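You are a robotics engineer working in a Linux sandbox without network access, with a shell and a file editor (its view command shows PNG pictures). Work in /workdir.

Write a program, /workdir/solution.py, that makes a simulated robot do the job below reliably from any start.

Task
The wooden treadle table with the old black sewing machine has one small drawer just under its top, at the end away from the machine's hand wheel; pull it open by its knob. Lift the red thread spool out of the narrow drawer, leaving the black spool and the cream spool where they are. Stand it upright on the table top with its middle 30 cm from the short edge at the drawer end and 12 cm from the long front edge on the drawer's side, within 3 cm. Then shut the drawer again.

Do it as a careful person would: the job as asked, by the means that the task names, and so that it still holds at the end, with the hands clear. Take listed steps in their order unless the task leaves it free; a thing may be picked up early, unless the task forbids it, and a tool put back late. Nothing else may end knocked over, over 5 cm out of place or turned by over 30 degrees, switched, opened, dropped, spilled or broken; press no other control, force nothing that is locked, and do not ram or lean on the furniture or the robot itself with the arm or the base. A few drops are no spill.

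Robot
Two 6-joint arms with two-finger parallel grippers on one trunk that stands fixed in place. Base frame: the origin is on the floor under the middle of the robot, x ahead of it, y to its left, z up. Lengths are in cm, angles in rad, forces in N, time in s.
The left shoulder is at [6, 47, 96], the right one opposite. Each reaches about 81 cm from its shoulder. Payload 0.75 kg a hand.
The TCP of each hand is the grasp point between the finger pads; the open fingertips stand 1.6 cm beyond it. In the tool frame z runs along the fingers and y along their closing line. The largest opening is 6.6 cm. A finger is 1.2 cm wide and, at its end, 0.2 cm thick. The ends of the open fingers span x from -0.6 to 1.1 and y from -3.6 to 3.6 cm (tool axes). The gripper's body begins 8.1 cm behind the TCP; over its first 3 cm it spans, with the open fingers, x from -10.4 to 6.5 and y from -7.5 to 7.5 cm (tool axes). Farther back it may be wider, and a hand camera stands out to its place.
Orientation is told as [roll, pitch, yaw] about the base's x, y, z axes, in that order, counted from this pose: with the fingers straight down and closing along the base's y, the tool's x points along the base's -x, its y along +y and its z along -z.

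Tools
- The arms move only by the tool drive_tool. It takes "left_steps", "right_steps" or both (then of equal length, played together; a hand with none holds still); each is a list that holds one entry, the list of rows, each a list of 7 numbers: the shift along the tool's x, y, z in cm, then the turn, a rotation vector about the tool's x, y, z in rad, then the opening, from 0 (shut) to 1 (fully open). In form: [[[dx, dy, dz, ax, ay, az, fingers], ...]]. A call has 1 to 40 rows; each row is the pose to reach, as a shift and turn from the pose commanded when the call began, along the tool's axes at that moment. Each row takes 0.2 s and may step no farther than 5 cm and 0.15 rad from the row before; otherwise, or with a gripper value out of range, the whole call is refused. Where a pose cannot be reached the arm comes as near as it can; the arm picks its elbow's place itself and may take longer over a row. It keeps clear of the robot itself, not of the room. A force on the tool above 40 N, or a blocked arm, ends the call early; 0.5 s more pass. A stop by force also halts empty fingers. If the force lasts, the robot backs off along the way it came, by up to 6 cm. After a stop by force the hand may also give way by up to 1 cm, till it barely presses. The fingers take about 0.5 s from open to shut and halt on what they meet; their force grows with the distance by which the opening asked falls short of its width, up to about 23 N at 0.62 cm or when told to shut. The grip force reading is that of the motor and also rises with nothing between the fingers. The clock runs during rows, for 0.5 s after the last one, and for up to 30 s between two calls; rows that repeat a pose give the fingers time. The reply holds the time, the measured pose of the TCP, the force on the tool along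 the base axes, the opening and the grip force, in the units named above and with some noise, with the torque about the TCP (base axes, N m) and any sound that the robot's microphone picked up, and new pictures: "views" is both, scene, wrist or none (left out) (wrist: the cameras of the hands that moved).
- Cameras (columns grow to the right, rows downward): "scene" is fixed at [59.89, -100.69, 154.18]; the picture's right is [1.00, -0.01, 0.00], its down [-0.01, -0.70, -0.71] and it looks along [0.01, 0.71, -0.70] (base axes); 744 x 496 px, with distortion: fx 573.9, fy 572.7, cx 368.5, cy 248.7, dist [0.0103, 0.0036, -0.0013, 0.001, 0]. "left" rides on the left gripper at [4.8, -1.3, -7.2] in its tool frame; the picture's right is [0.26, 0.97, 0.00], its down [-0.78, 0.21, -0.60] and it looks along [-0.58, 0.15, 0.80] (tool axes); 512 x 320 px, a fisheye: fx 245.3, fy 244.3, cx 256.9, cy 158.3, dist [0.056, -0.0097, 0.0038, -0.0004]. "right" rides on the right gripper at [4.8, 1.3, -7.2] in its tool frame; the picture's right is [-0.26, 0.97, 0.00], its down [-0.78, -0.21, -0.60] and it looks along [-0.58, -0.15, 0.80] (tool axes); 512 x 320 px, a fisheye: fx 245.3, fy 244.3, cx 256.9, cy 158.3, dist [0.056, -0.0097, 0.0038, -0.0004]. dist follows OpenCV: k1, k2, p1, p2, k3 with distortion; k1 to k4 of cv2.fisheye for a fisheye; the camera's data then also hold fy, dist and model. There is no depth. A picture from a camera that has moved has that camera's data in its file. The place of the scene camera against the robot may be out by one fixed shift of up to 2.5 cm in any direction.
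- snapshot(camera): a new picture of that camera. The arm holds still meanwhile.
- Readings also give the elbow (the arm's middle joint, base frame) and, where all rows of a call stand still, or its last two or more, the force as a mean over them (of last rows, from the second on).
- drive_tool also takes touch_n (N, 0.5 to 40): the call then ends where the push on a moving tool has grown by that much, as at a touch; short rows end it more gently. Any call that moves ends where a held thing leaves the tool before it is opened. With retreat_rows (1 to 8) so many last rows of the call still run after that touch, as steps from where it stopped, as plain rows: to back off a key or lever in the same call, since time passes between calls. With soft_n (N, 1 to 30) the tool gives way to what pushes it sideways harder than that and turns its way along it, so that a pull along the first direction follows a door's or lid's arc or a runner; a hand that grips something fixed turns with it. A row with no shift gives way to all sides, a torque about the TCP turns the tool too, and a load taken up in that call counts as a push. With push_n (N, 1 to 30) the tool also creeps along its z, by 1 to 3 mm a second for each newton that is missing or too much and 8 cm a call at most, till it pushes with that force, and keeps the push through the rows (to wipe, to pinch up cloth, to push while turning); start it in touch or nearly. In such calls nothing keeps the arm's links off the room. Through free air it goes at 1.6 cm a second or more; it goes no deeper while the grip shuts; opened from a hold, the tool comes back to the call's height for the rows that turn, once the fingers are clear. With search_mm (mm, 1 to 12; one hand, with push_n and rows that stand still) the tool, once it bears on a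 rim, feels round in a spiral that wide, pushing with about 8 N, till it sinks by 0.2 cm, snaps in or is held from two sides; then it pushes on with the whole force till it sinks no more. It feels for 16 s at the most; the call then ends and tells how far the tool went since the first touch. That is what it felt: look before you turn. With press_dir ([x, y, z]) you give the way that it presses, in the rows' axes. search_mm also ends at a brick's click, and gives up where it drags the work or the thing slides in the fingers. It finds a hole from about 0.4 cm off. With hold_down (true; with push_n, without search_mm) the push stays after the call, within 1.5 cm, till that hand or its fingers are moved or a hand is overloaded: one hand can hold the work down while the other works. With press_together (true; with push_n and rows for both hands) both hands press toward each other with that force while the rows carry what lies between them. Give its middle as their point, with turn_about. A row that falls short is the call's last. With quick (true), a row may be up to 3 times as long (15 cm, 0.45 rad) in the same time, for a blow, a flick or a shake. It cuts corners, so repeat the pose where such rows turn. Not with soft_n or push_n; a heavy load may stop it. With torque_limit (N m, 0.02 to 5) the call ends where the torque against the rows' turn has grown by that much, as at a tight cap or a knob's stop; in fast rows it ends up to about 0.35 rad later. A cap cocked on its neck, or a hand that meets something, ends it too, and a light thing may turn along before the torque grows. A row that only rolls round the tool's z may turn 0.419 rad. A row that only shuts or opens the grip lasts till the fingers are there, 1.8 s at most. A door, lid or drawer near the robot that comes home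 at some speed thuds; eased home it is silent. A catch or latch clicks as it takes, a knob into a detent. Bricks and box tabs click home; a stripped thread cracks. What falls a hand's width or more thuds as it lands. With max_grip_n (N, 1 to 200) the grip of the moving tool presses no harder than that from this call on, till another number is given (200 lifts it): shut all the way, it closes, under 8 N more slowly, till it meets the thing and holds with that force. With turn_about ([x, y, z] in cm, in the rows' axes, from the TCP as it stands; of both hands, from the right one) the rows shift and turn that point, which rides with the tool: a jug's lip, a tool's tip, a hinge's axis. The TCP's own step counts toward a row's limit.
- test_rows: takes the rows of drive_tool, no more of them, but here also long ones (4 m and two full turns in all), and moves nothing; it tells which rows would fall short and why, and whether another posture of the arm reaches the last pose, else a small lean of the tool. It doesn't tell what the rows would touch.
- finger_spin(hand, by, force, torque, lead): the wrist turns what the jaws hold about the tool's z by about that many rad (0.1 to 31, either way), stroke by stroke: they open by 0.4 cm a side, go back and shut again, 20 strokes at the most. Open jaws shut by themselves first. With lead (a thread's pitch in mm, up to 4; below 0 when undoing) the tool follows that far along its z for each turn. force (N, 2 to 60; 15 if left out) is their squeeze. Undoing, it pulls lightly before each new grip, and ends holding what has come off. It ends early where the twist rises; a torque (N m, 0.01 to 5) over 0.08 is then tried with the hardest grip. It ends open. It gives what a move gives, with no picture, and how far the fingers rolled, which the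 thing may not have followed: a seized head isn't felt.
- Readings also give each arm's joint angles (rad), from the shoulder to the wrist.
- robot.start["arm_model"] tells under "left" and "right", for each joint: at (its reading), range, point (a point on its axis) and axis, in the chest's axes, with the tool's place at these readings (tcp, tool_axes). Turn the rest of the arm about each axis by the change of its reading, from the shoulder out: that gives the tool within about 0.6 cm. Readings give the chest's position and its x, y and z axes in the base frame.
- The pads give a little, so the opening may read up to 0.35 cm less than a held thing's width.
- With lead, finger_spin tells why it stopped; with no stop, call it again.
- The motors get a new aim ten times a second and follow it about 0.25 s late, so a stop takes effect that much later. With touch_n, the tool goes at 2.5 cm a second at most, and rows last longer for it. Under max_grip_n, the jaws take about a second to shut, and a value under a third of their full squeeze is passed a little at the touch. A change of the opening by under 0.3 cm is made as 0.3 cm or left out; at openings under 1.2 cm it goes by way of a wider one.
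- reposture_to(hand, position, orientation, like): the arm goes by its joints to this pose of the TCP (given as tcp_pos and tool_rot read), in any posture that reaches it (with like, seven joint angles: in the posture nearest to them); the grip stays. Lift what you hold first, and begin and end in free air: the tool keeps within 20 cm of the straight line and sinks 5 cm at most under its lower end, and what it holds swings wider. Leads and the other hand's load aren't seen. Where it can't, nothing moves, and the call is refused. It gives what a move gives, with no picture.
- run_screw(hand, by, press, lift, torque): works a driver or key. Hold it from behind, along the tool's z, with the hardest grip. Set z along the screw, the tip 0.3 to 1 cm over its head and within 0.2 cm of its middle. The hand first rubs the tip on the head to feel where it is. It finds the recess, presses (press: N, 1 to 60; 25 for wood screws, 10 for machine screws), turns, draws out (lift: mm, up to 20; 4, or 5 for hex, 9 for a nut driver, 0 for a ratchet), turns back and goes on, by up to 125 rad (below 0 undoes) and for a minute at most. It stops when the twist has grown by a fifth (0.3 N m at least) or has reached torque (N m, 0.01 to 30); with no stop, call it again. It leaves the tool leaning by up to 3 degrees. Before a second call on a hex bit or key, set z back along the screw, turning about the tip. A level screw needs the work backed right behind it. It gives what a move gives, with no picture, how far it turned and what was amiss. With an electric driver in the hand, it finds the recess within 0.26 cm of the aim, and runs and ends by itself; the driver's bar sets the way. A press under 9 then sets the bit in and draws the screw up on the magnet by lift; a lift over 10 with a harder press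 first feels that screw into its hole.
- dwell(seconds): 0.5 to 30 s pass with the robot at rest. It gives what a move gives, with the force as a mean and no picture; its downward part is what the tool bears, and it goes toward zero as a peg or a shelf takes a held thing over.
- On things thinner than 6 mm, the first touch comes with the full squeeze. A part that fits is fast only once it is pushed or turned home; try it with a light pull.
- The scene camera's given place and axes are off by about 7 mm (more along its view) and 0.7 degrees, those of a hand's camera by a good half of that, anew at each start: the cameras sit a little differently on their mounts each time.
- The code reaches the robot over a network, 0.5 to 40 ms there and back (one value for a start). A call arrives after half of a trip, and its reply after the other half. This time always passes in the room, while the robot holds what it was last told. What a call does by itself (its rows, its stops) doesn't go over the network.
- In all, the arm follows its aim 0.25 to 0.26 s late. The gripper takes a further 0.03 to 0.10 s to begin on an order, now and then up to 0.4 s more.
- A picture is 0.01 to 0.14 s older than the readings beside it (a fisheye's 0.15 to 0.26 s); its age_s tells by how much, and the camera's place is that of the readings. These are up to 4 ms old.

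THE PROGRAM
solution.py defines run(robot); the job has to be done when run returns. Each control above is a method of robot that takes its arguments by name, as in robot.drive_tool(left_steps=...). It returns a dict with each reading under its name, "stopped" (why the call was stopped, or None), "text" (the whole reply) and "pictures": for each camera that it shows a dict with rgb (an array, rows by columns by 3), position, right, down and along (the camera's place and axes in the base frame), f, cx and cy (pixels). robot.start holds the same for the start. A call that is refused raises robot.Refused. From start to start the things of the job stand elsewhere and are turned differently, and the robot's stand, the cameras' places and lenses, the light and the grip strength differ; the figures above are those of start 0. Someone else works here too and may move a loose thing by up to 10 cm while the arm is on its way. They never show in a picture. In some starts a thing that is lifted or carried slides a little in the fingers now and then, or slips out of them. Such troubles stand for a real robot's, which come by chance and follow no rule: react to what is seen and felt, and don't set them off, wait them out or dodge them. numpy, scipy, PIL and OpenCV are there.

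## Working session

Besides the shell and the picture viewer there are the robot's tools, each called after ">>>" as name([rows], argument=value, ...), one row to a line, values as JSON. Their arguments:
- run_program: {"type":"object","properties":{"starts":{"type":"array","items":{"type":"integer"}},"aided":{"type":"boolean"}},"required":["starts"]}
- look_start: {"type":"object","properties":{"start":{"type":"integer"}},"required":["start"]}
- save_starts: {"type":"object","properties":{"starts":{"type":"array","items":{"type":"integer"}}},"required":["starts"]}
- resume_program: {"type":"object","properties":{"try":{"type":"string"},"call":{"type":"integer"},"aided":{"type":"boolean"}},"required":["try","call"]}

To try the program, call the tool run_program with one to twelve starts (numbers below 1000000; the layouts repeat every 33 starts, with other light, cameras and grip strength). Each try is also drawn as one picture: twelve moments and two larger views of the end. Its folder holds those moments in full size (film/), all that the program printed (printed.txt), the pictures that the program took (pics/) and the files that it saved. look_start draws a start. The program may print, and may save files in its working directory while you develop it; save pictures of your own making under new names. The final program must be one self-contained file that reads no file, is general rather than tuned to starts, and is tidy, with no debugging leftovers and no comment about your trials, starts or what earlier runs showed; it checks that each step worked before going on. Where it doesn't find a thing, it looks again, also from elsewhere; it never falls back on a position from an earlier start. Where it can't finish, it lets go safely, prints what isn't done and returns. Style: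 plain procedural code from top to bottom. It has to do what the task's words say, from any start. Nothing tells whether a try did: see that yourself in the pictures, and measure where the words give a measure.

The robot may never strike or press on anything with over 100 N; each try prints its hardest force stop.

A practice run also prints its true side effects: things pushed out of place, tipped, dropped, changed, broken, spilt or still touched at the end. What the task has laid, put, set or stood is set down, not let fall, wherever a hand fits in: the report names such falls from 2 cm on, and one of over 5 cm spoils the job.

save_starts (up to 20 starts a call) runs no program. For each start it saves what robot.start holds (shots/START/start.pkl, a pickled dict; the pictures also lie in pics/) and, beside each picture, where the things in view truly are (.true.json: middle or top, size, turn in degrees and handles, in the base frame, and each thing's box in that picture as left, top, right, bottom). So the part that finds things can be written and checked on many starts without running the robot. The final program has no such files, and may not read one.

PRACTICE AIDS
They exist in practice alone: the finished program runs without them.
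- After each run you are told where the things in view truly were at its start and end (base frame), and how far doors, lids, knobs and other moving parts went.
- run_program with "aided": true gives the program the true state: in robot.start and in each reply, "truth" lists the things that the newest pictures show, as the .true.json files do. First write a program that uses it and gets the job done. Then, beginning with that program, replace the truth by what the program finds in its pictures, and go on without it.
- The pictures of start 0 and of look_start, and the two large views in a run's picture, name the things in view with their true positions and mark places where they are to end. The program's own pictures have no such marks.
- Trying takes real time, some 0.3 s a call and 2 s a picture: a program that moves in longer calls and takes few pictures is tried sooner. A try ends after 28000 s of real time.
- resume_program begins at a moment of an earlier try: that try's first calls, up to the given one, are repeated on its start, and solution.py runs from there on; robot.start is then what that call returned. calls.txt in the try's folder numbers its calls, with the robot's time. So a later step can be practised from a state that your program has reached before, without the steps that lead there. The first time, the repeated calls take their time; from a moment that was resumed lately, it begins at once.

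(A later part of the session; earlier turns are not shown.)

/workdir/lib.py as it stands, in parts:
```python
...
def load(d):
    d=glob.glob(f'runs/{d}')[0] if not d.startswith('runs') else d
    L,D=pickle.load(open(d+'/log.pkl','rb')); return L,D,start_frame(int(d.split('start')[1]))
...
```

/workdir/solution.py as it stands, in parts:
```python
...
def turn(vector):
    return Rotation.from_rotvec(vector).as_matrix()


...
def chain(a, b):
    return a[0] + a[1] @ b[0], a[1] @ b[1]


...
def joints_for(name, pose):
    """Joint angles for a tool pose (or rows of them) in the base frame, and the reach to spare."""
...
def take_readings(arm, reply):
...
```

View /workdir/runs/035_start13/film.png

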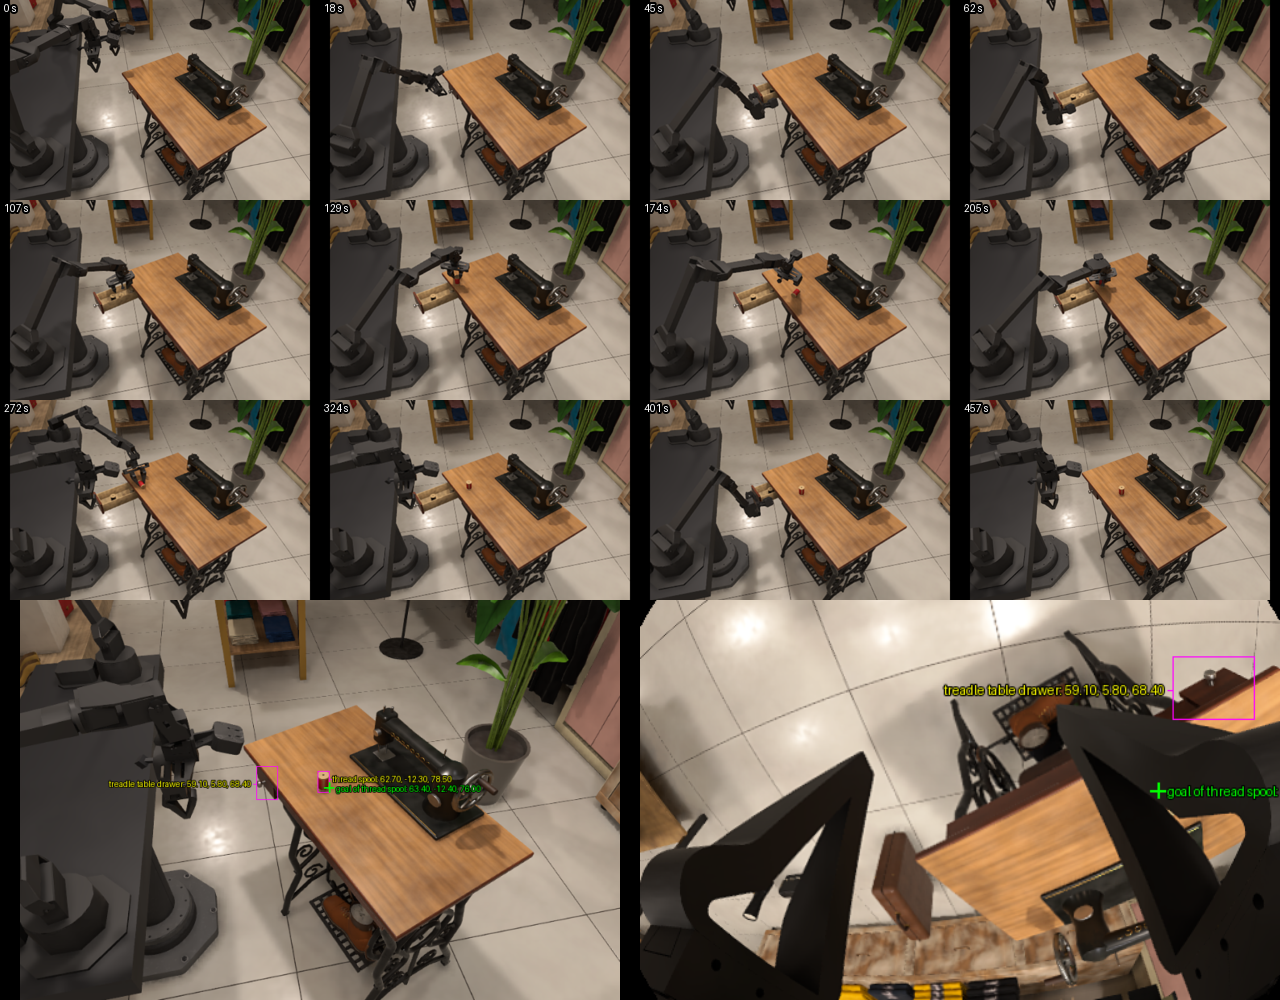

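```bash
cd /workdir && sed -n 47,112p runs/035_start13/notes.txt | cut -c1-230; ls runs/035_start13/film; python3 - <<'E'
import pickle,numpy as np
log,data=pickle.load(open('runs/035_start13/log.pkl','rb'))
for i in range(63,82):
    n,k,r=log[i]
    if 'right_joint angles' in r: print(i,n,r['t'],r['right_tcp_pos'],r['right_joint angles'],r['right_elbow'],r['right_ft_force'],r['right_wrist_torque'],r['right_gripper_width'],(r['stopped'] or '')[:30])
E
```

```text
[49] red in drawer [-6.68, -14.27, -6.8, 0.0, 0.0, 1.0, 73.59, 20.63] [-6.65, -14.28, -6.8, 0.0, 0.0, 1.0, 77.63, 21.54]
[49] mark
[49] pinch plan left 0.36 0.28 2.18 2.3 [-105.15, 29.52, 0.0, 1.53, 3.8, 0.83, -0.03, 0.0, 1.38]
[49] pinch plan right 0.38 0.4 2.93 1.46 [90.35, 14.4, 0.0, 1.59, 4.03, 0.42, 0.01, 0.0, 1.0]
[49] path right [-6.64, -14.88, 1.46] lack 0.0 rows 10
[51] look right x [0.04, -0.16, 0.01, 0.07, -0.04, -0.24, -0.0] share 0.69 sd [0.13, 0.08, 0.06] pulled 22.39 chi 0.56
[51] red again [-6.65, -14.18, -6.8, -0.0, 0.1, 16.14, 0.75]
[55] look right x [-0.02, -0.01, -0.04, 0.12, -0.04, 0.02, -0.0] share 0.5199999809265137 sd [0.16, 0.1, 0.09] pulled 22.39 chi 0.11
[55] red again [-6.69, -14.13, -6.8, -0.04, 0.11, 15.55, 0.69]
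[56]   feel [-6.69, -14.4, -2.1] [-0.04, 0.01, -0.05] [-12.9, -13.4, 5.9] 
[57]   feel [-6.68, -14.32, -2.55] [-0.08, 0.08, 0.01] [-12.5, -13.1, 5.8] 
[58]   feel [-6.66, -14.23, -3.0] [0.09, 0.06, 0.05] [-12.4, -12.8, 5.9] 
[59]   feel [-6.61, -14.2, -3.48] [-0.04, -0.02, -0.01] [-13.0, -13.0, 6.4] 
[60]   feel [-6.66, -14.23, -4.0] [0.12, 0.0, 0.09] [-7.5, -7.0, 6.6] 
[62] TRUE at grip [-6.64, -14.22, -6.8, 0.0, -20.0] tip [-6.56, -14.21, -5.66] low [-10.14, -14.23, -5.68]
[63] pinched 2.98
[66] in hand [0.62, 0.0, 2.7] [-0.25, -0.0, -0.97] [-0.12, -0.03, -0.04, -0.0] 35.7 [29.78]
[66] stand plan [8.0, -26.0] [0.25, 0.03, -0.97] ease 1.05 axis [0.0, 0.0, 1.0]
[67] carried [3.55, -15.69, 3.59] 2.98 stopped in row 18 (right hand): the force on the tool passed its limit at 40 N (the readings are from after the stop); the commanded pose is now the measured one
[68] TRUE carried [3.53, -15.79, 3.6, 1.0, -64.0] tip [3.49, -15.72, 4.67] low [6.14, -18.12, 4.65]
[69] in hand [0.5, -0.03, 2.66] [-0.25, 0.0, -0.97] [0.05, -0.01, -0.03, -0.03] 35.18 [34.08]
[69] stand plan [5.0, -30.0] [0.16, 0.14, -0.98] ease 1.45 axis [0.0, 0.0, 1.0]
[70] carried [3.84, -16.12, 4.76] 2.98 stopped in row 3 (right hand): the force on the tool passed its limit at 40 N (the readings are from after the stop); the commanded pose is now the measured one
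[71] TRUE carried [3.81, -16.21, 4.7, 2.0, -64.0] tip [3.74, -16.18, 5.83] low [6.4, -18.57, 5.82]
[72] in hand [0.47, -0.04, 2.65] [-0.22, 0.0, -0.98] [0.02, 0.01, 0.01, -0.01] 35.5 [35.24]
[72] stand plan [5.0, -30.0] [0.16, 0.14, -0.98] ease 1.4 axis [-0.0, -0.0, 1.0]
[73] carried [4.09, -17.0, 4.41] 2.98 stopped in row 4 (right hand): the force on the tool passed its limit at 40 N (the readings are from after the stop); the commanded pose is now the measured one
[74] TRUE carried [4.04, -17.04, 4.5, 2.0, -65.0] tip [3.99, -17.06, 5.48] low [1.36, -14.63, 5.47]
[75] in hand [0.47, -0.03, 2.67] [-0.21, 0.0, -0.98] [0.02, 0.02, -0.01, -0.01] 35.44 [35.2]
[75] stand plan [5.0, -30.0] [0.15, 0.13, -0.98] ease 1.57 axis [0.0, -0.0, 1.0]
[76] carried [5.36, -29.8, 4.75] 2.98 None
[77] TRUE carried [5.43, -29.89, 4.7, 0.0, -70.0] tip [5.29, -29.84, 5.82] low [2.9, -27.18, 5.8]
[78]   feel [5.24, -29.88, 7.12] [0.09, 0.06, 0.27] [-7.6, -4.5, 0.1] 
[79]   feel [5.24, -29.88, 6.79] [0.22, 0.02, 0.63] [9.1, 6.0, 4.5] 
[80] TRUE set [5.65, -29.86, 4.7, 1.0, -70.0] tip [5.53, -29.82, 5.79] low [3.14, -27.15, 5.75]
[83] vantage [-7.0, -22.0, 17.0] seen 0.89 ease 3.42 swing 0.78 z [0.37, -0.45, -0.81]
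[83] path right [-1.37, -21.73, 10.13] lack 0.0 rows 12
[85] look right x [0.0, 0.02, 0.07, 0.25, -0.34, -0.02, 0.0] share 1.0 sd [0.1, 0.18, 0.18] pulled 22.39 chi 0.5
[85] vantage [-4.0, -9.0, 19.0] seen 0.78 ease 2.58 swing 2.08 z [0.31, -0.02, -0.95]
[85] path right [-0.63, -13.76, 12.29] lack 0.0 rows 21
[87] look right x [0.07, -0.06, 0.0, -0.17, 0.15, 0.14, -0.01] share 0.96 sd [0.08, 0.07, 0.15] pulled 22.38 chi 0.4
[87] red on top [8.21, -28.84, 1.6, 0.92, 0.39, 0.0, 52.5, 33.1]
[87] mark
[87] pinch plan right -0.18 1.0 3.49 1.43 [21.27, 25.58, 0.05, -0.23, 5.32, 0.41, -0.05, 1.43, 4.59]
[87] path right [5.46, -29.87, 11.77] lack 0.0 rows 20
[89] look right x [0.1, -0.04, 0.04, 0.02, -0.26, -0.2, -0.0] share 0.4300000071525574 sd [0.18, 0.24, 0.21] pulled 22.38 chi 0.48
[89] red again [8.19, -28.71, 1.6, -0.02, 0.13, 27.26, 1.0]
[95] look right x [0.04, -0.01, -0.03, -0.03, 0.07, -0.06, -0.0] share 0.12999999523162842 sd [0.15, 0.28, 0.23] pulled 22.38 chi 0.08
[95] red again [8.39, -28.68, 1.6, 0.2, 0.03, 34.84, 1.0]
[96]   feel [7.01, -29.13, 5.13] [0.39, -0.07, 0.31] [-22.8, -12.9, 1.6] 
[97]   feel [7.19, -29.07, 4.66] [0.07, 0.08, 0.06] [-13.7, -8.8, 2.8] 
[98]   feel [7.37, -29.02, 4.19] [-0.11, 0.07, -0.03] [-18.2, -11.6, 3.8] 
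[99]   feel [7.55, -28.96, 3.72] [0.07, 0.08, 0.04] [-21.5, -13.0, 3.2] 
[100]   feel [7.73, -28.9, 3.26] [0.05, 0.01, 0.1] [-16.7, -10.1, 3.7] 
[101]   feel [7.91, -28.84, 2.79] [-0.14, -0.06, -0.19] [-20.7, -12.5, 5.0] 
[104] TRUE at grip [8.12, -28.63, 1.6, 90.0, -44.0] tip [8.55, -28.6, 1.49] low [7.25, -25.26, 1.48]
[105] pinched 3.04
[108] in hand [0.44, -0.0, 1.4] [-0.9, 0.0, 0.44] [-0.17, -0.07, 0.14, -0.01] 36.96 [29.73]
[108] stand plan [5.0, -18.0] [0.09, 0.42, -0.9] ease 1.14 axis [0.21, 0.98, -0.0]
[109] carried [4.95, -18.15, 3.49] 3.04 None
[110] TRUE carried [4.69, -18.45, 3.6, 90.0, 8.0] tip [4.89, -18.14, 3.4] low [8.38, -18.9, 3.38]
[111] in hand [0.26, -0.07, 1.52] [-0.9, 0.0, 0.43] [0.01, 0.05, -0.23, 0.02] 34.74 [33.83]
[111] stand plan [5.0, -18.0] [0.09, 0.44, -0.9] ease 1.15 axis [0.21, 0.98, -0.0]
[112]   feel [4.8, -18.55, 4.62] [0.1, 0.05, -0.12] [-22.8, -17.2, 1.8] 
[113]   feel [4.8, -18.55, 4.27] [-0.03, -0.02, -0.1] [11.4, 7.7, 3.7] 
[114]   feel [4.8, -18.55, 3.92] [-0.11, 0.02, -0.08] [-29.9, -19.7, 2.9] 
00_0s.png
01_18s.png
02_45s.png
03_62s.png
04_107s.png
05_129s.png
06_174s.png
07_205s.png
08_272s.png
09_324s.png
10_401s.png
11_457s.png
63 drive_tool 119.5 [40.89, -3.81, 71.84] [0.81, 0.967, 0.0, 1.204, 0.302, 0.862, -1.283] [25.4, -26.71, 108.11] [0.0, 0.2, 6.2] [-0.34, 0.18, 0.11] 2.98 
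64 drive_tool 120.6 [40.44, -4.03, 72.09] [0.812, 0.956, 0.0, 1.216, 0.305, 0.88, -1.283] [25.28, -26.68, 108.39] [15.0, 17.6, -10.6] [0.31, -0.38, -0.05] 2.98 
65 drive_tool 123.9 [40.63, -3.88, 81.98] [0.812, 0.782, 0.0, 1.192, 0.264, 1.073, -1.208] [23.5, -28.6, 113.11] [-2.8, -3.6, -8.5] [0.34, -0.21, -0.13] 2.98 
67 drive_tool 129.1 [50.76, -1.92, 82.28] [0.756, 1.07, 0.0, 0.621, 0.117, 1.222, -0.438] [27.2, -27.02, 105.19] [-22.2, -22.1, -1.3] [0.18, -0.37, -0.08] 2.98 stopped in row 18 (right hand)
70 drive_tool 131.2 [51.06, -2.2, 83.38] [0.745, 1.04, 0.0, 0.644, 0.126, 1.215, -0.456] [27.21, -27.41, 105.99] [-26.9, -25.2, -1.0] [0.33, -0.24, -0.01] 2.98 stopped in row 3 (right hand):
73 drive_tool 133.5 [51.64, -2.92, 83.13] [0.731, 1.025, 0.0, 0.686, 0.126, 1.182, -0.461] [27.4, -27.81, 106.5] [-25.8, -24.2, -1.4] [0.2, -0.4, 0.02] 2.98 stopped in row 4 (right hand):
76 drive_tool 137.8 [57.36, -14.5, 83.43] [0.525, 0.913, 0.0, 0.887, 0.133, 1.136, -0.585] [29.7, -33.3, 109.59] [13.2, 7.4, -4.8] [0.15, -0.23, -0.06] 2.98 
78 drive_tool 138.8 [57.37, -14.44, 83.33] [0.525, 0.913, 0.0, 0.89, 0.136, 1.127, -0.583] [29.7, -33.3, 109.59] [-7.6, -4.5, 0.1] [-0.1, -0.07, 0.08] 2.98 
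79 drive_tool 139.9 [57.53, -14.39, 83.37] [0.524, 0.913, 0.0, 0.89, 0.136, 1.121, -0.585] [29.7, -33.3, 109.59] [9.1, 6.0, 4.5] [-0.22, 0.33, 0.02] 2.98 
81 drive_tool 141.7 [57.55, -14.4, 83.35] [0.524, 0.913, 0.0, 0.892, 0.136, 1.119, -0.585] [29.7, -33.3, 109.59] [14.0, 7.8, 1.4] [-0.25, 0.32, 0.03] 3.78 
```

```bash
cd /workdir && cat > lagv.py <<'E'
import sys,pickle,numpy as np
import solution as S
def series(run):
    log,data=pickle.load(open(f'runs/{run}/log.pkl','rb'))
    arms={n:{'name':n} for n in S.HANDS}; out=[]
    for n in S.HANDS: S.take_readings(arms[n],log[0][2]); arms[n]['command']=arms[n]['read']
    for i,(n,k,r) in enumerate(log):
        if n=='reposture_to':
            a=arms[k['hand']]; a['command']=(np.array(k['position']),S.Rotation.from_euler('xyz',k['orientation']).as_matrix()@S.DOWNWARD); S.take_readings(a,r)
        if n=='drive_tool':
            name='left' if 'left_steps' in k else 'right'; a=arms[name]; rows=k[name+'_steps'][0]; before=a['joints'].copy()
            row=np.array(rows[-1]); c=S.chain(a['command'],(row[:3],S.turn(row[3:6])))
            S.take_readings(a,r); a['command']=a['read'] if r['stopped'] else c
            out.append((i,name,len(rows),a['joints'].copy(),a['joints']-before,S.joints_for(name,c)[0]-a['joints'],bool(r['stopped']),np.array(r[name+'_ft_force']),r['stopped']))
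    return out
if __name__=='__main__':
    lo,hi=int(sys.argv[2]),int(sys.argv[3])
    np.set_printoptions(linewidth=200,suppress=True)
    for i,name,n,q,dq,lead,st,f,_ in series(sys.argv[1]):
        if lo<=i<=hi: print(i,name[0],n,q[:3].round(2),'dq',(1000*dq).round().astype(int),'lead',(1000*lead).round().astype(int),'STOP' if st else '',round(np.linalg.norm(f)))
E
python3 lagv.py 035_start13 44 122
```

```text
44 r 18 [1.01 0.85 1.13] dq [ 302   73 -244 -588  332 -295] lead [ 2 -9 -9 -6  0 -2]  26
46 r 12 [1.06 0.86 1.41] dq [  45    2  281 -760 -721  588] lead [  3 -48   7  -9 -11   6]  23
48 r 28 [0.87 0.84 1.47] dq [ -182   -15    61  1683  -189 -2627] lead [ -2  -8 -11  16  -6 -14]  18
50 r 11 [0.8  0.85 1.24] dq [ -76    6 -234 -770  581  148] lead [ -4  -6 -14   3   5   1]  22
52 r 3 [0.8  0.85 1.24] dq [-2  0 -2  0  0 -1] lead [ -2  -6 -12   3   5   2]  15
53 r 6 [0.81 0.92 1.22] dq [ 16  69 -17  23 -54 -18] lead [  0  -8 -13   8  -3  -9]  21
54 r 2 [0.81 0.92 1.22] dq [ -4   1  -5 -12  11  11] lead [-3 -9 -8  3 -2 -4]  14
56 r 3 [0.81 0.93 1.21] dq [ 0 11 -2  8 -9 -7] lead [-3 -9 -8  9 -6 -8]  20
57 r 3 [0.81 0.94 1.21] dq [ 4  8 -2 -3 -9  0] lead [  1  -8  -9   3  -7 -11]  19
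58 r 3 [0.81 0.95 1.21] dq [ -2  11  -5   9 -12  -7] lead [-2 -9 -6  6 -6 -4]  19
59 r 3 [0.81 0.96 1.21] dq [ 0 10  0  1 -7  0] lead [ -3  -8  -8   9  -6 -10]  19
60 r 3 [0.81 0.96 1.2 ] dq [  0   9  -2  -1 -12  -2] lead [-2 -7 -9  2 -1 -5]  12
61 r 2 [0.81 0.97 1.2 ] dq [ 0  2  0 -4  0  0] lead [ -2  -7 -10   5   5  -5]  13
63 r 3 [0.81 0.97 1.2 ] dq [ 0  0  0  2 -2 -2] lead [ -2  -7 -10   3   7  -3]  6
64 r 3 [0.81 0.96 1.22] dq [  2 -11  12   3  18   0] lead [ -4 -50  -1  -1   8   6]  25
65 r 14 [0.81 0.78 1.19] dq [   0 -174  -24  -41  193   75] lead [ -4 -56  -6   2  -4  -2]  10
67 r 33 [0.76 1.07 0.62] dq [ -56  288 -571 -147  149  770] lead [-132   -2  -15 -153  -28  634] STOP 31
70 r 16 [0.74 1.04 0.64] dq [-11 -30  23   9  -7 -18] lead [-225 -175  270   16 -102 -139] STOP 37
73 r 15 [0.73 1.02 0.69] dq [-14 -15  42   0 -33  -5] lead [-210 -155  218   12  -59 -131] STOP 35
76 r 14 [0.52 0.91 0.89] dq [-206 -112  201    7  -46 -124] lead [ -3 -34  -2  -7   5  -1]  16
78 r 2 [0.52 0.91 0.89] dq [ 0  0  3  3 -9  2] lead [-3 -3 -1 -1 -1 -5]  9
79 r 3 [0.52 0.91 0.89] dq [-1  0  0  0 -6 -2] lead [-2  4  3 -8 -1 -7]  12
81 r 3 [0.52 0.91 0.89] dq [ 0  0  2  0 -2  0] lead [-2  4  1 -8  1 -7]  16
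82 r 3 [0.52 0.91 0.89] dq [ 0  0 -2  0 -2  0] lead [-2  4  3 -8  3 -7]  18
83 r 7 [0.52 0.83 0.87] dq [ -4 -84 -19  -5  99   6] lead [ -4 -32 -18  -5  13   2]  9
84 r 13 [0.94 0.83 1.07] dq [ 417   -3  201 -784   37  192] lead [  0 -39  11   0  -4  -6]  28
86 r 23 [0.91 0.82 0.9 ] dq [ -29   -6 -175  463  -98 2089] lead [ -5 -36   2   5  -6  -3]  6
88 r 21 [0.54 0.69 1.2 ] dq [ -372  -127   299   321  -357 -1931] lead [ -4 -37   8  -3  -7  -5]  27
90 r 3 [0.54 0.69 1.2 ] dq [ 0 -2  5  0 -4  0] lead [ -4 -35   3  -3  -3  -5]  26
91 r 8 [0.55 0.82 1.15] dq [  9 133 -53   9 -87 -10] lead [  1  11 -14  -4   2  -6]  24
92 r 3 [0.55 0.84 1.15] dq [ 0 14  0 -6 -4 -4] lead [-5  8  1 -6  5 -2]  5
93 r 2 [0.54 0.84 1.15] dq [-2  2  2 -5 11  9] lead [-4  6  0 -5  0 -5]  15
94 r 2 [0.54 0.84 1.15] dq [ 0  0 -2  4  0 -7] lead [ -4 -39   2  -9  -3  -2]  14
96 r 3 [0.54 0.86 1.12] dq [ -2  17 -24   1  -4  -3] lead [-2  5 -1 -7 -3  0]  26
97 r 4 [0.55 0.87 1.12] dq [ 4 12  0 -1 -5  3] lead [ 0  5  3 -6 -2 -3]  17
98 r 3 [0.55 0.88 1.12] dq [ 1 11 -2  0 -7  0] lead [  0   8 -11  -7   2  -3]  22
99 r 3 [0.55 0.9  1.1 ] dq [  0  19 -22   0   0   0] lead [ 0  6 -6 -9 -2 -3]  25
100 r 3 [0.55 0.91 1.09] dq [  0  14 -14  -4   2   0] lead [ 1  6 -1 -7 -4 -2]  20
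101 r 3 [0.55 0.93 1.08] dq [ 0 16 -6  0 -4 -2] lead [ 1  4 -4 -8 -7  1]  25
102 r 2 [0.55 0.93 1.07] dq [ 0  0 -7  0 -3  2] lead [  1 -41   2  -8  -8   2]  7
103 r 2 [0.55 0.93 1.07] dq [ 2 -2 -1 -3 -4  2] lead [ -1 -40   9  -5  -5   1]  17
105 r 3 [0.55 0.93 1.07] dq [ 0  0  1  1 -3  0] lead [ -1 -40   8  -6  -2   1]  24
106 r 7 [0.54 0.8  1.16] dq [  -7 -129   88   -5   40    3] lead [ -3 -38   4  -4  10  -1]  27
107 r 2 [0.54 0.8  1.16] dq [ 0  3  1  4 16  0] lead [-3  3  5 -1  2 -4]  13
109 r 22 [0.62 1.11 0.64] dq [  79  306 -520  305  461 -954] lead [ 2  5 -5 -1  4 -7]  36
112 r 2 [0.62 1.11 0.64] dq [  1   7   2   0 -14  -6] lead [-1  2  5  0  2 -3]  29
113 r 2 [0.62 1.12 0.65] dq [ 0  3  4 -2  0 -1] lead [-4  2  3  4  5 -5]  14
114 r 2 [0.62 1.12 0.65] dq [-1  7 -2  7  1 -2] lead [-3  0  7  1 -5 -4]  36
115 r 2 [0.62 1.13 0.65] dq [  0   2   2   2 -10   0] lead [-3  2  5  0 -6 -7]  19
116 r 3 [0.62 1.13 0.65] dq [  0   5   6  -7 -19  -9] lead [-3  3  1 -2  6 -3]  21
117 r 3 [0.62 1.14 0.64] dq [  0  12 -19   4  17   0] lead [-3 -3 13  4 -7 -6]  37
118 r 3 [0.62 1.14 0.64] dq [-2  2  0  8 -5 -3] lead [-1  1 19 -1 -9 -4]  22
120 r 3 [0.62 1.14 0.64] dq [0 0 0 0 0 0] lead [-1  1 19 -1 -9 -4]  20
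121 r 3 [0.62 1.14 0.64] dq [0 0 0 0 0 0] lead [-1  1 19 -1 -9 -4]  21
122 r 7 [0.6  1.04 0.65] dq [ -19 -100   18  -10   70   17] lead [ -3 -43  17  -1  -2  -2]  34
```

```bash
cd /workdir && python3 lagv.py 035_start13 0 44 | cut -c1-120; python3 - <<'E'
import pickle,numpy as np
log,data=pickle.load(open('runs/035_start13/log.pkl','rb'))
for i in range(0,45):
    n,k,r=log[i]
    if n=='reposture_to' or i==0 or (n=='drive_tool' and (r['stopped'] or any('reach' in x for x in r))): print(i,n,k if n!='drive_tool' else '',r['right_tcp_pos'],r['text'][:200].replace('\n',' | '))
print(log[67][2]['text'][:900])
E
```

```text
3 l 14 [-0.26 -0.3   1.89] dq [ 575 -949  902    2   35  574] lead [  5 -26  -3   3   3   2]  13
4 r 13 [0.91 0.63 1.14] dq [  16  426 -286  267 -307 -905] lead [  1  -3 -21   6  -3  -8]  23
6 r 11 [0.99 0.67 1.27] dq [  85   37  124 -277 -421  727] lead [ 3 -7  3 -8 -9  8]  8
8 r 15 [1.05 0.93 1.45] dq [   58   260   180 -1088  -329   938] lead [  3  -6 -14 -13  -5  10]  17
10 r 3 [1.05 0.93 1.45] dq [  5   0  -2 -59   6  68] lead [  2 -42  -7  -2   4   0]  10
12 r 5 [1.02 1.04 1.3 ] dq [ -35  117 -152   56   -8  -86] lead [ -1  -5 -15  -3  -5   1]  20
13 r 3 [1.01 1.09 1.24] dq [ -8  42 -54  17  -9 -28] lead [ -2  -4 -20  -4   3  -1]  20
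14 r 3 [1.01 1.09 1.23] dq [ -4   3  -7  11   4 -12] lead [  2  -7 -13 -15  -1  11]  29
15 r 4 [1.02 1.08 1.27] dq [ 11 -14  33 -41   1  52] lead [  1 -42  14  -4  -4   3]  25
16 r 12 [1.13 0.94 1.6 ] dq [ 109 -133  332 -335   12  468] lead [  5 -42  12  -4   2   6]  22
17 r 3 [1.13 0.94 1.61] dq [  6  -3  10 -10   2  16] lead [  4 -43  12  -4   2   5]  20
18 r 3 [1.14 0.93 1.62] dq [ 5 -5 11 -9  2 14] lead [  4 -42  12  -3   2   6]  21
19 r 3 [1.14 0.93 1.63] dq [  5  -4  10 -10   3  17] lead [  4 -41  12  -2   1   3]  23
20 r 3 [1.15 0.93 1.64] dq [ 5 -3 11 -7  2 12] lead [  4 -42  11  -3  -2   5]  20
21 r 1 [1.15 0.93 1.64] dq [ 0  0  0 -2  2  6] lead [  0 -22  -6  -2   1  -5]  2
22 r 3 [1.15 0.93 1.64] dq [ 0  0  0 -4  0  1] lead [  0 -22  -6   2   1  -6]  2
23 r 5 [1.21 0.77 1.8 ] dq [  63 -156  157   55   33   -7] lead [  4 -45   4   0   6   0]  19
24 r 3 [1.21 0.77 1.8 ] dq [ 2 -1  1  5  0 -3] lead [  2 -44   3  -5   6   3]  17
26 r 34 [0.58 0.98 1.82] dq [ -628   206    18  3351   454 -3492] lead [ -1  -8  -7  11   6 -11]  14
28 r 5 [0.66 1.05 1.7 ] dq [  76   73 -121   50  -42   27] lead [  4  -3 -13   8   1   0]  17
29 r 3 [0.69 1.08 1.66] dq [ 27  31 -41  21 -16  16] lead [  2  -4 -10   9   3  -3]  17
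30 r 3 [0.69 1.08 1.66] dq [0 2 0 0 0 0] lead [  2  -6 -10   9   3  -3]  17
31 r 4 [0.7  1.08 1.68] dq [  7  -7  27  28   4 -28] lead [  2 -46  11   4   9 -10]  24
32 r 15 [0.81 1.   2.07] dq [ 118  -75  384  301  148 -328] lead [  5 -41  11   2  14 -10]  24
33 r 4 [0.82 1.   2.08] dq [  7   2  11  19  11 -14] lead [ 3 -4  9 -9  9 -3]  11
34 r 4 [0.82 1.   2.08] dq [ 2  2  5 -2  7 -5] lead [  5  -6  13 -11   7  -6]  12
35 r 4 [0.83 1.   2.1 ] dq [ 7 -4 16  7  3 -9] lead [  3 -42   6 -10  10  -4]  22
36 r 3 [0.83 1.   2.11] dq [  5   0   9  19   9 -12] lead [ 3 -3  6 -8  7  1]  11
37 r 2 [0.83 1.   2.11] dq [0 0 0 0 0 0] lead [  1 -24  -3   3   4  -6]  6
38 r 3 [0.83 1.   2.11] dq [0 0 0 0 0 0] lead [  1 -24  -3   3   4  -6]  3
39 r 5 [0.68 0.9  2.23] dq [-159  -96  120 -164   21  -21] lead [ -4 -38   8  -5   7  -4]  17
40 r 3 [0.67 0.91 2.23] dq [-1  2  2  0  2  0] lead [ -3 -40   6  -5   5  -4]  2
42 r 25 [0.71 0.78 1.38] dq [   35  -126  -854 -1485  -161  2629] lead [  4  -7 -13  -2  -3   6]  21
44 r 18 [1.01 0.85 1.13] dq [ 302   73 -244 -588  332 -295] lead [ 2 -9 -9 -6  0 -2]  26
0 start {} [32.16, -14.73, 102.4] t: 0.0 | left_tcp_pos: [41.06, 7.97, 94.48] | left_tool_rot: [0.01, 0.009, -0.002] | left_ft_force: [0.0, -1.1, 1.0] | left_wrist_torque: [0.01, 0.01, -0.01] | left_gripper_width: 6.59 | left_grasp_force: 0.1 | lef
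1 reposture_to {'hand': 'left', 'position': [41.06, 7.97, 94.48], 'orientation': [0.01, 0.009, -0.002], 'like': [0.84, 0.646, 0.0, 0.99, 0.0, 1.52, 0.836]} [32.16, -14.73, 102.4] t: 0.8 | left_tcp_pos: [41.0, 7.97, 94.17] | left_tool_rot: [0.014, 0.014, -0.002] | left_ft_force: [0.3, -0.8, 4.5] | left_wrist_torque: [0.09, 0.07, -0.01] | left_gripper_width: 6.59 | left_grasp_force: 0.0 | lef
2 reposture_to {'hand': 'right', 'position': [32.16, -14.73, 102.4], 'orientation': [-0.009, 0.005, 0.002], 'like': [0.89, 0.201, 0.0, 1.431, -0.002, 1.52, 0.888]} [32.19, -14.71, 102.26] t: 1.5 | left_tcp_pos: [41.0, 7.98, 94.14] | left_tool_rot: [0.016, 0.014, -0.002] | left_ft_force: [-0.4, -0.5, 4.7] | left_wrist_torque: [0.05, 0.08, 0.02] | left_gripper_width: 6.59 | left_grasp_force: 0.1 | lef
t: 129.1
left_tcp_pos: [31.49, 40.15, 105.98]
left_tool_rot: [0.0, -0.004, -0.002]
left_ft_force: [0.0, -0.5, -0.9]
left_wrist_torque: [0.01, -0.01, -0.01]
left_gripper_width: 6.59
left_grasp_force: 0.0
left_joint angles: [0.264, -0.316, 0.0, 1.899, -0.002, 1.555, 0.26]
left_elbow: [2.51, 47.91, 126.41]
right_tcp_pos: [50.76, -1.92, 82.28]
right_tool_rot: [0.009, -0.257, 1.164]
right_ft_force: [-22.2, -22.1, -1.3]
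right_wrist_torque: [0.18, -0.37, -0.08]
right_gripper_width: 2.98
right_grasp_force: 29.5
right_joint angles: [0.756, 1.07, 0.0, 0.621, 0.117, 1.222, -0.438]
right_elbow: [27.2, -27.02, 105.19]
right joints allow a turn about the tool's z of: [3.491, -2.618]
chest position: [0.02, -0.01, 95.98]
chest axes: [[1.0, 0.0, 0.0], [0.0, 1.0, 0.0], [0.0, 0.0, 1.0]]
stops so far: 1, the hardest at 40 N
stopped in row 18 (right hand): the force on the tool passed its limit at 40 N (the 
```

```bash
cd /workdir && cat > stops.py <<'E'
import glob,os,sys,numpy as np
from lagv import series
np.set_printoptions(linewidth=200,suppress=True)
for d in sorted(glob.glob('runs/0[23][0-9]_start*')):
    run=os.path.basename(d)
    if int(run[:3])<int(sys.argv[1]) or not os.path.exists(d+'/log.pkl'): continue
    try: s=series(run)
    except Exception as e: print(run,'err'); continue
    if len(s)<60: continue
    sh=np.array([(x[4][1],x[5][1]) for x in s if not x[6] and abs(x[4][1])>0.02 and x[3][1]>0.6])
    lo,hi=np.percentile(sh[:,1],[15,85])*1000
    print(run,'lag %.0f %.0f'%(lo,hi),'maxF %.0f'%max(np.linalg.norm(x[7]) for x in s if not x[6]),'minElbow %.2f'%min(x[3][2] for x in s),[(x[0],x[2],round(x[3][2],2)) for x in s if x[6] and 'force' in x[8]])
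E
python3 stops.py 29
```

```text
029_start0 lag -43 -4 maxF 34 minElbow 0.64 [(142, 3, np.float64(1.18))]
029_start19 lag -43 -5 maxF 34 minElbow 0.81 []
029_start28 lag -40 12 maxF 36 minElbow 0.65 [(115, 40, np.float64(0.65)), (126, 3, np.float64(0.72)), (169, 4, np.float64(1.19))]
029_start30 lag -43 -1 maxF 30 minElbow 1.15 []
029_start6 lag -51 -4 maxF 34 minElbow 0.65 []
029_start8 lag -43 -4 maxF 34 minElbow 0.61 []
030_start30 lag -48 -1 maxF 36 minElbow 0.67 []
031_start1 lag -47 -5 maxF 35 minElbow 0.81 []
031_start12 lag -49 -3 maxF 35 minElbow 0.86 []
031_start14 lag -43 -5 maxF 38 minElbow 0.76 [(156, 3, np.float64(1.48))]
031_start16 lag -41 -2 maxF 27 minElbow 1.08 [(67, 9, np.float64(1.16))]
031_start17 lag -49 -4 maxF 40 minElbow 0.60 [(284, 4, np.float64(1.31))]
031_start23 lag -46 -6 maxF 30 minElbow 0.61 []
031_start4 lag -48 -4 maxF 30 minElbow 1.23 []
032_start4 lag -47 -1 maxF 24 minElbow 1.20 []
033_start16 lag -28 21 maxF 38 minElbow 1.08 [(5, 3, np.float64(1.63)), (29, 4, np.float64(1.31)), (53, 4, np.float64(1.35)), (78, 4, np.float64(1.27)), (102, 4, np.float64(1.3))]
034_start12 lag -28 21 maxF 38 minElbow 1.07 [(19, 8, np.float64(1.09)), (21, 7, np.float64(1.07))]
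035_start10 lag -51 -2 maxF 38 minElbow 0.63 []
035_start11 lag -49 -4 maxF 37 minElbow 0.69 []
035_start13 lag -41 7 maxF 37 minElbow 0.62 [(67, 33, np.float64(0.62)), (70, 16, np.float64(0.64)), (73, 15, np.float64(0.69)), (240, 2, np.float64(1.22))]
035_start2 lag -51 -4 maxF 37 minElbow 0.74 []
035_start3 lag -47 -1 maxF 38 minElbow 0.50 []
035_start5 lag -52 -3 maxF 34 minElbow 0.78 [(186, 4, np.float64(1.16))]
035_start7 lag -48 -3 maxF 34 minElbow 0.60 []
035_start9 lag -47 -3 maxF 34 minElbow 0.77 []
```

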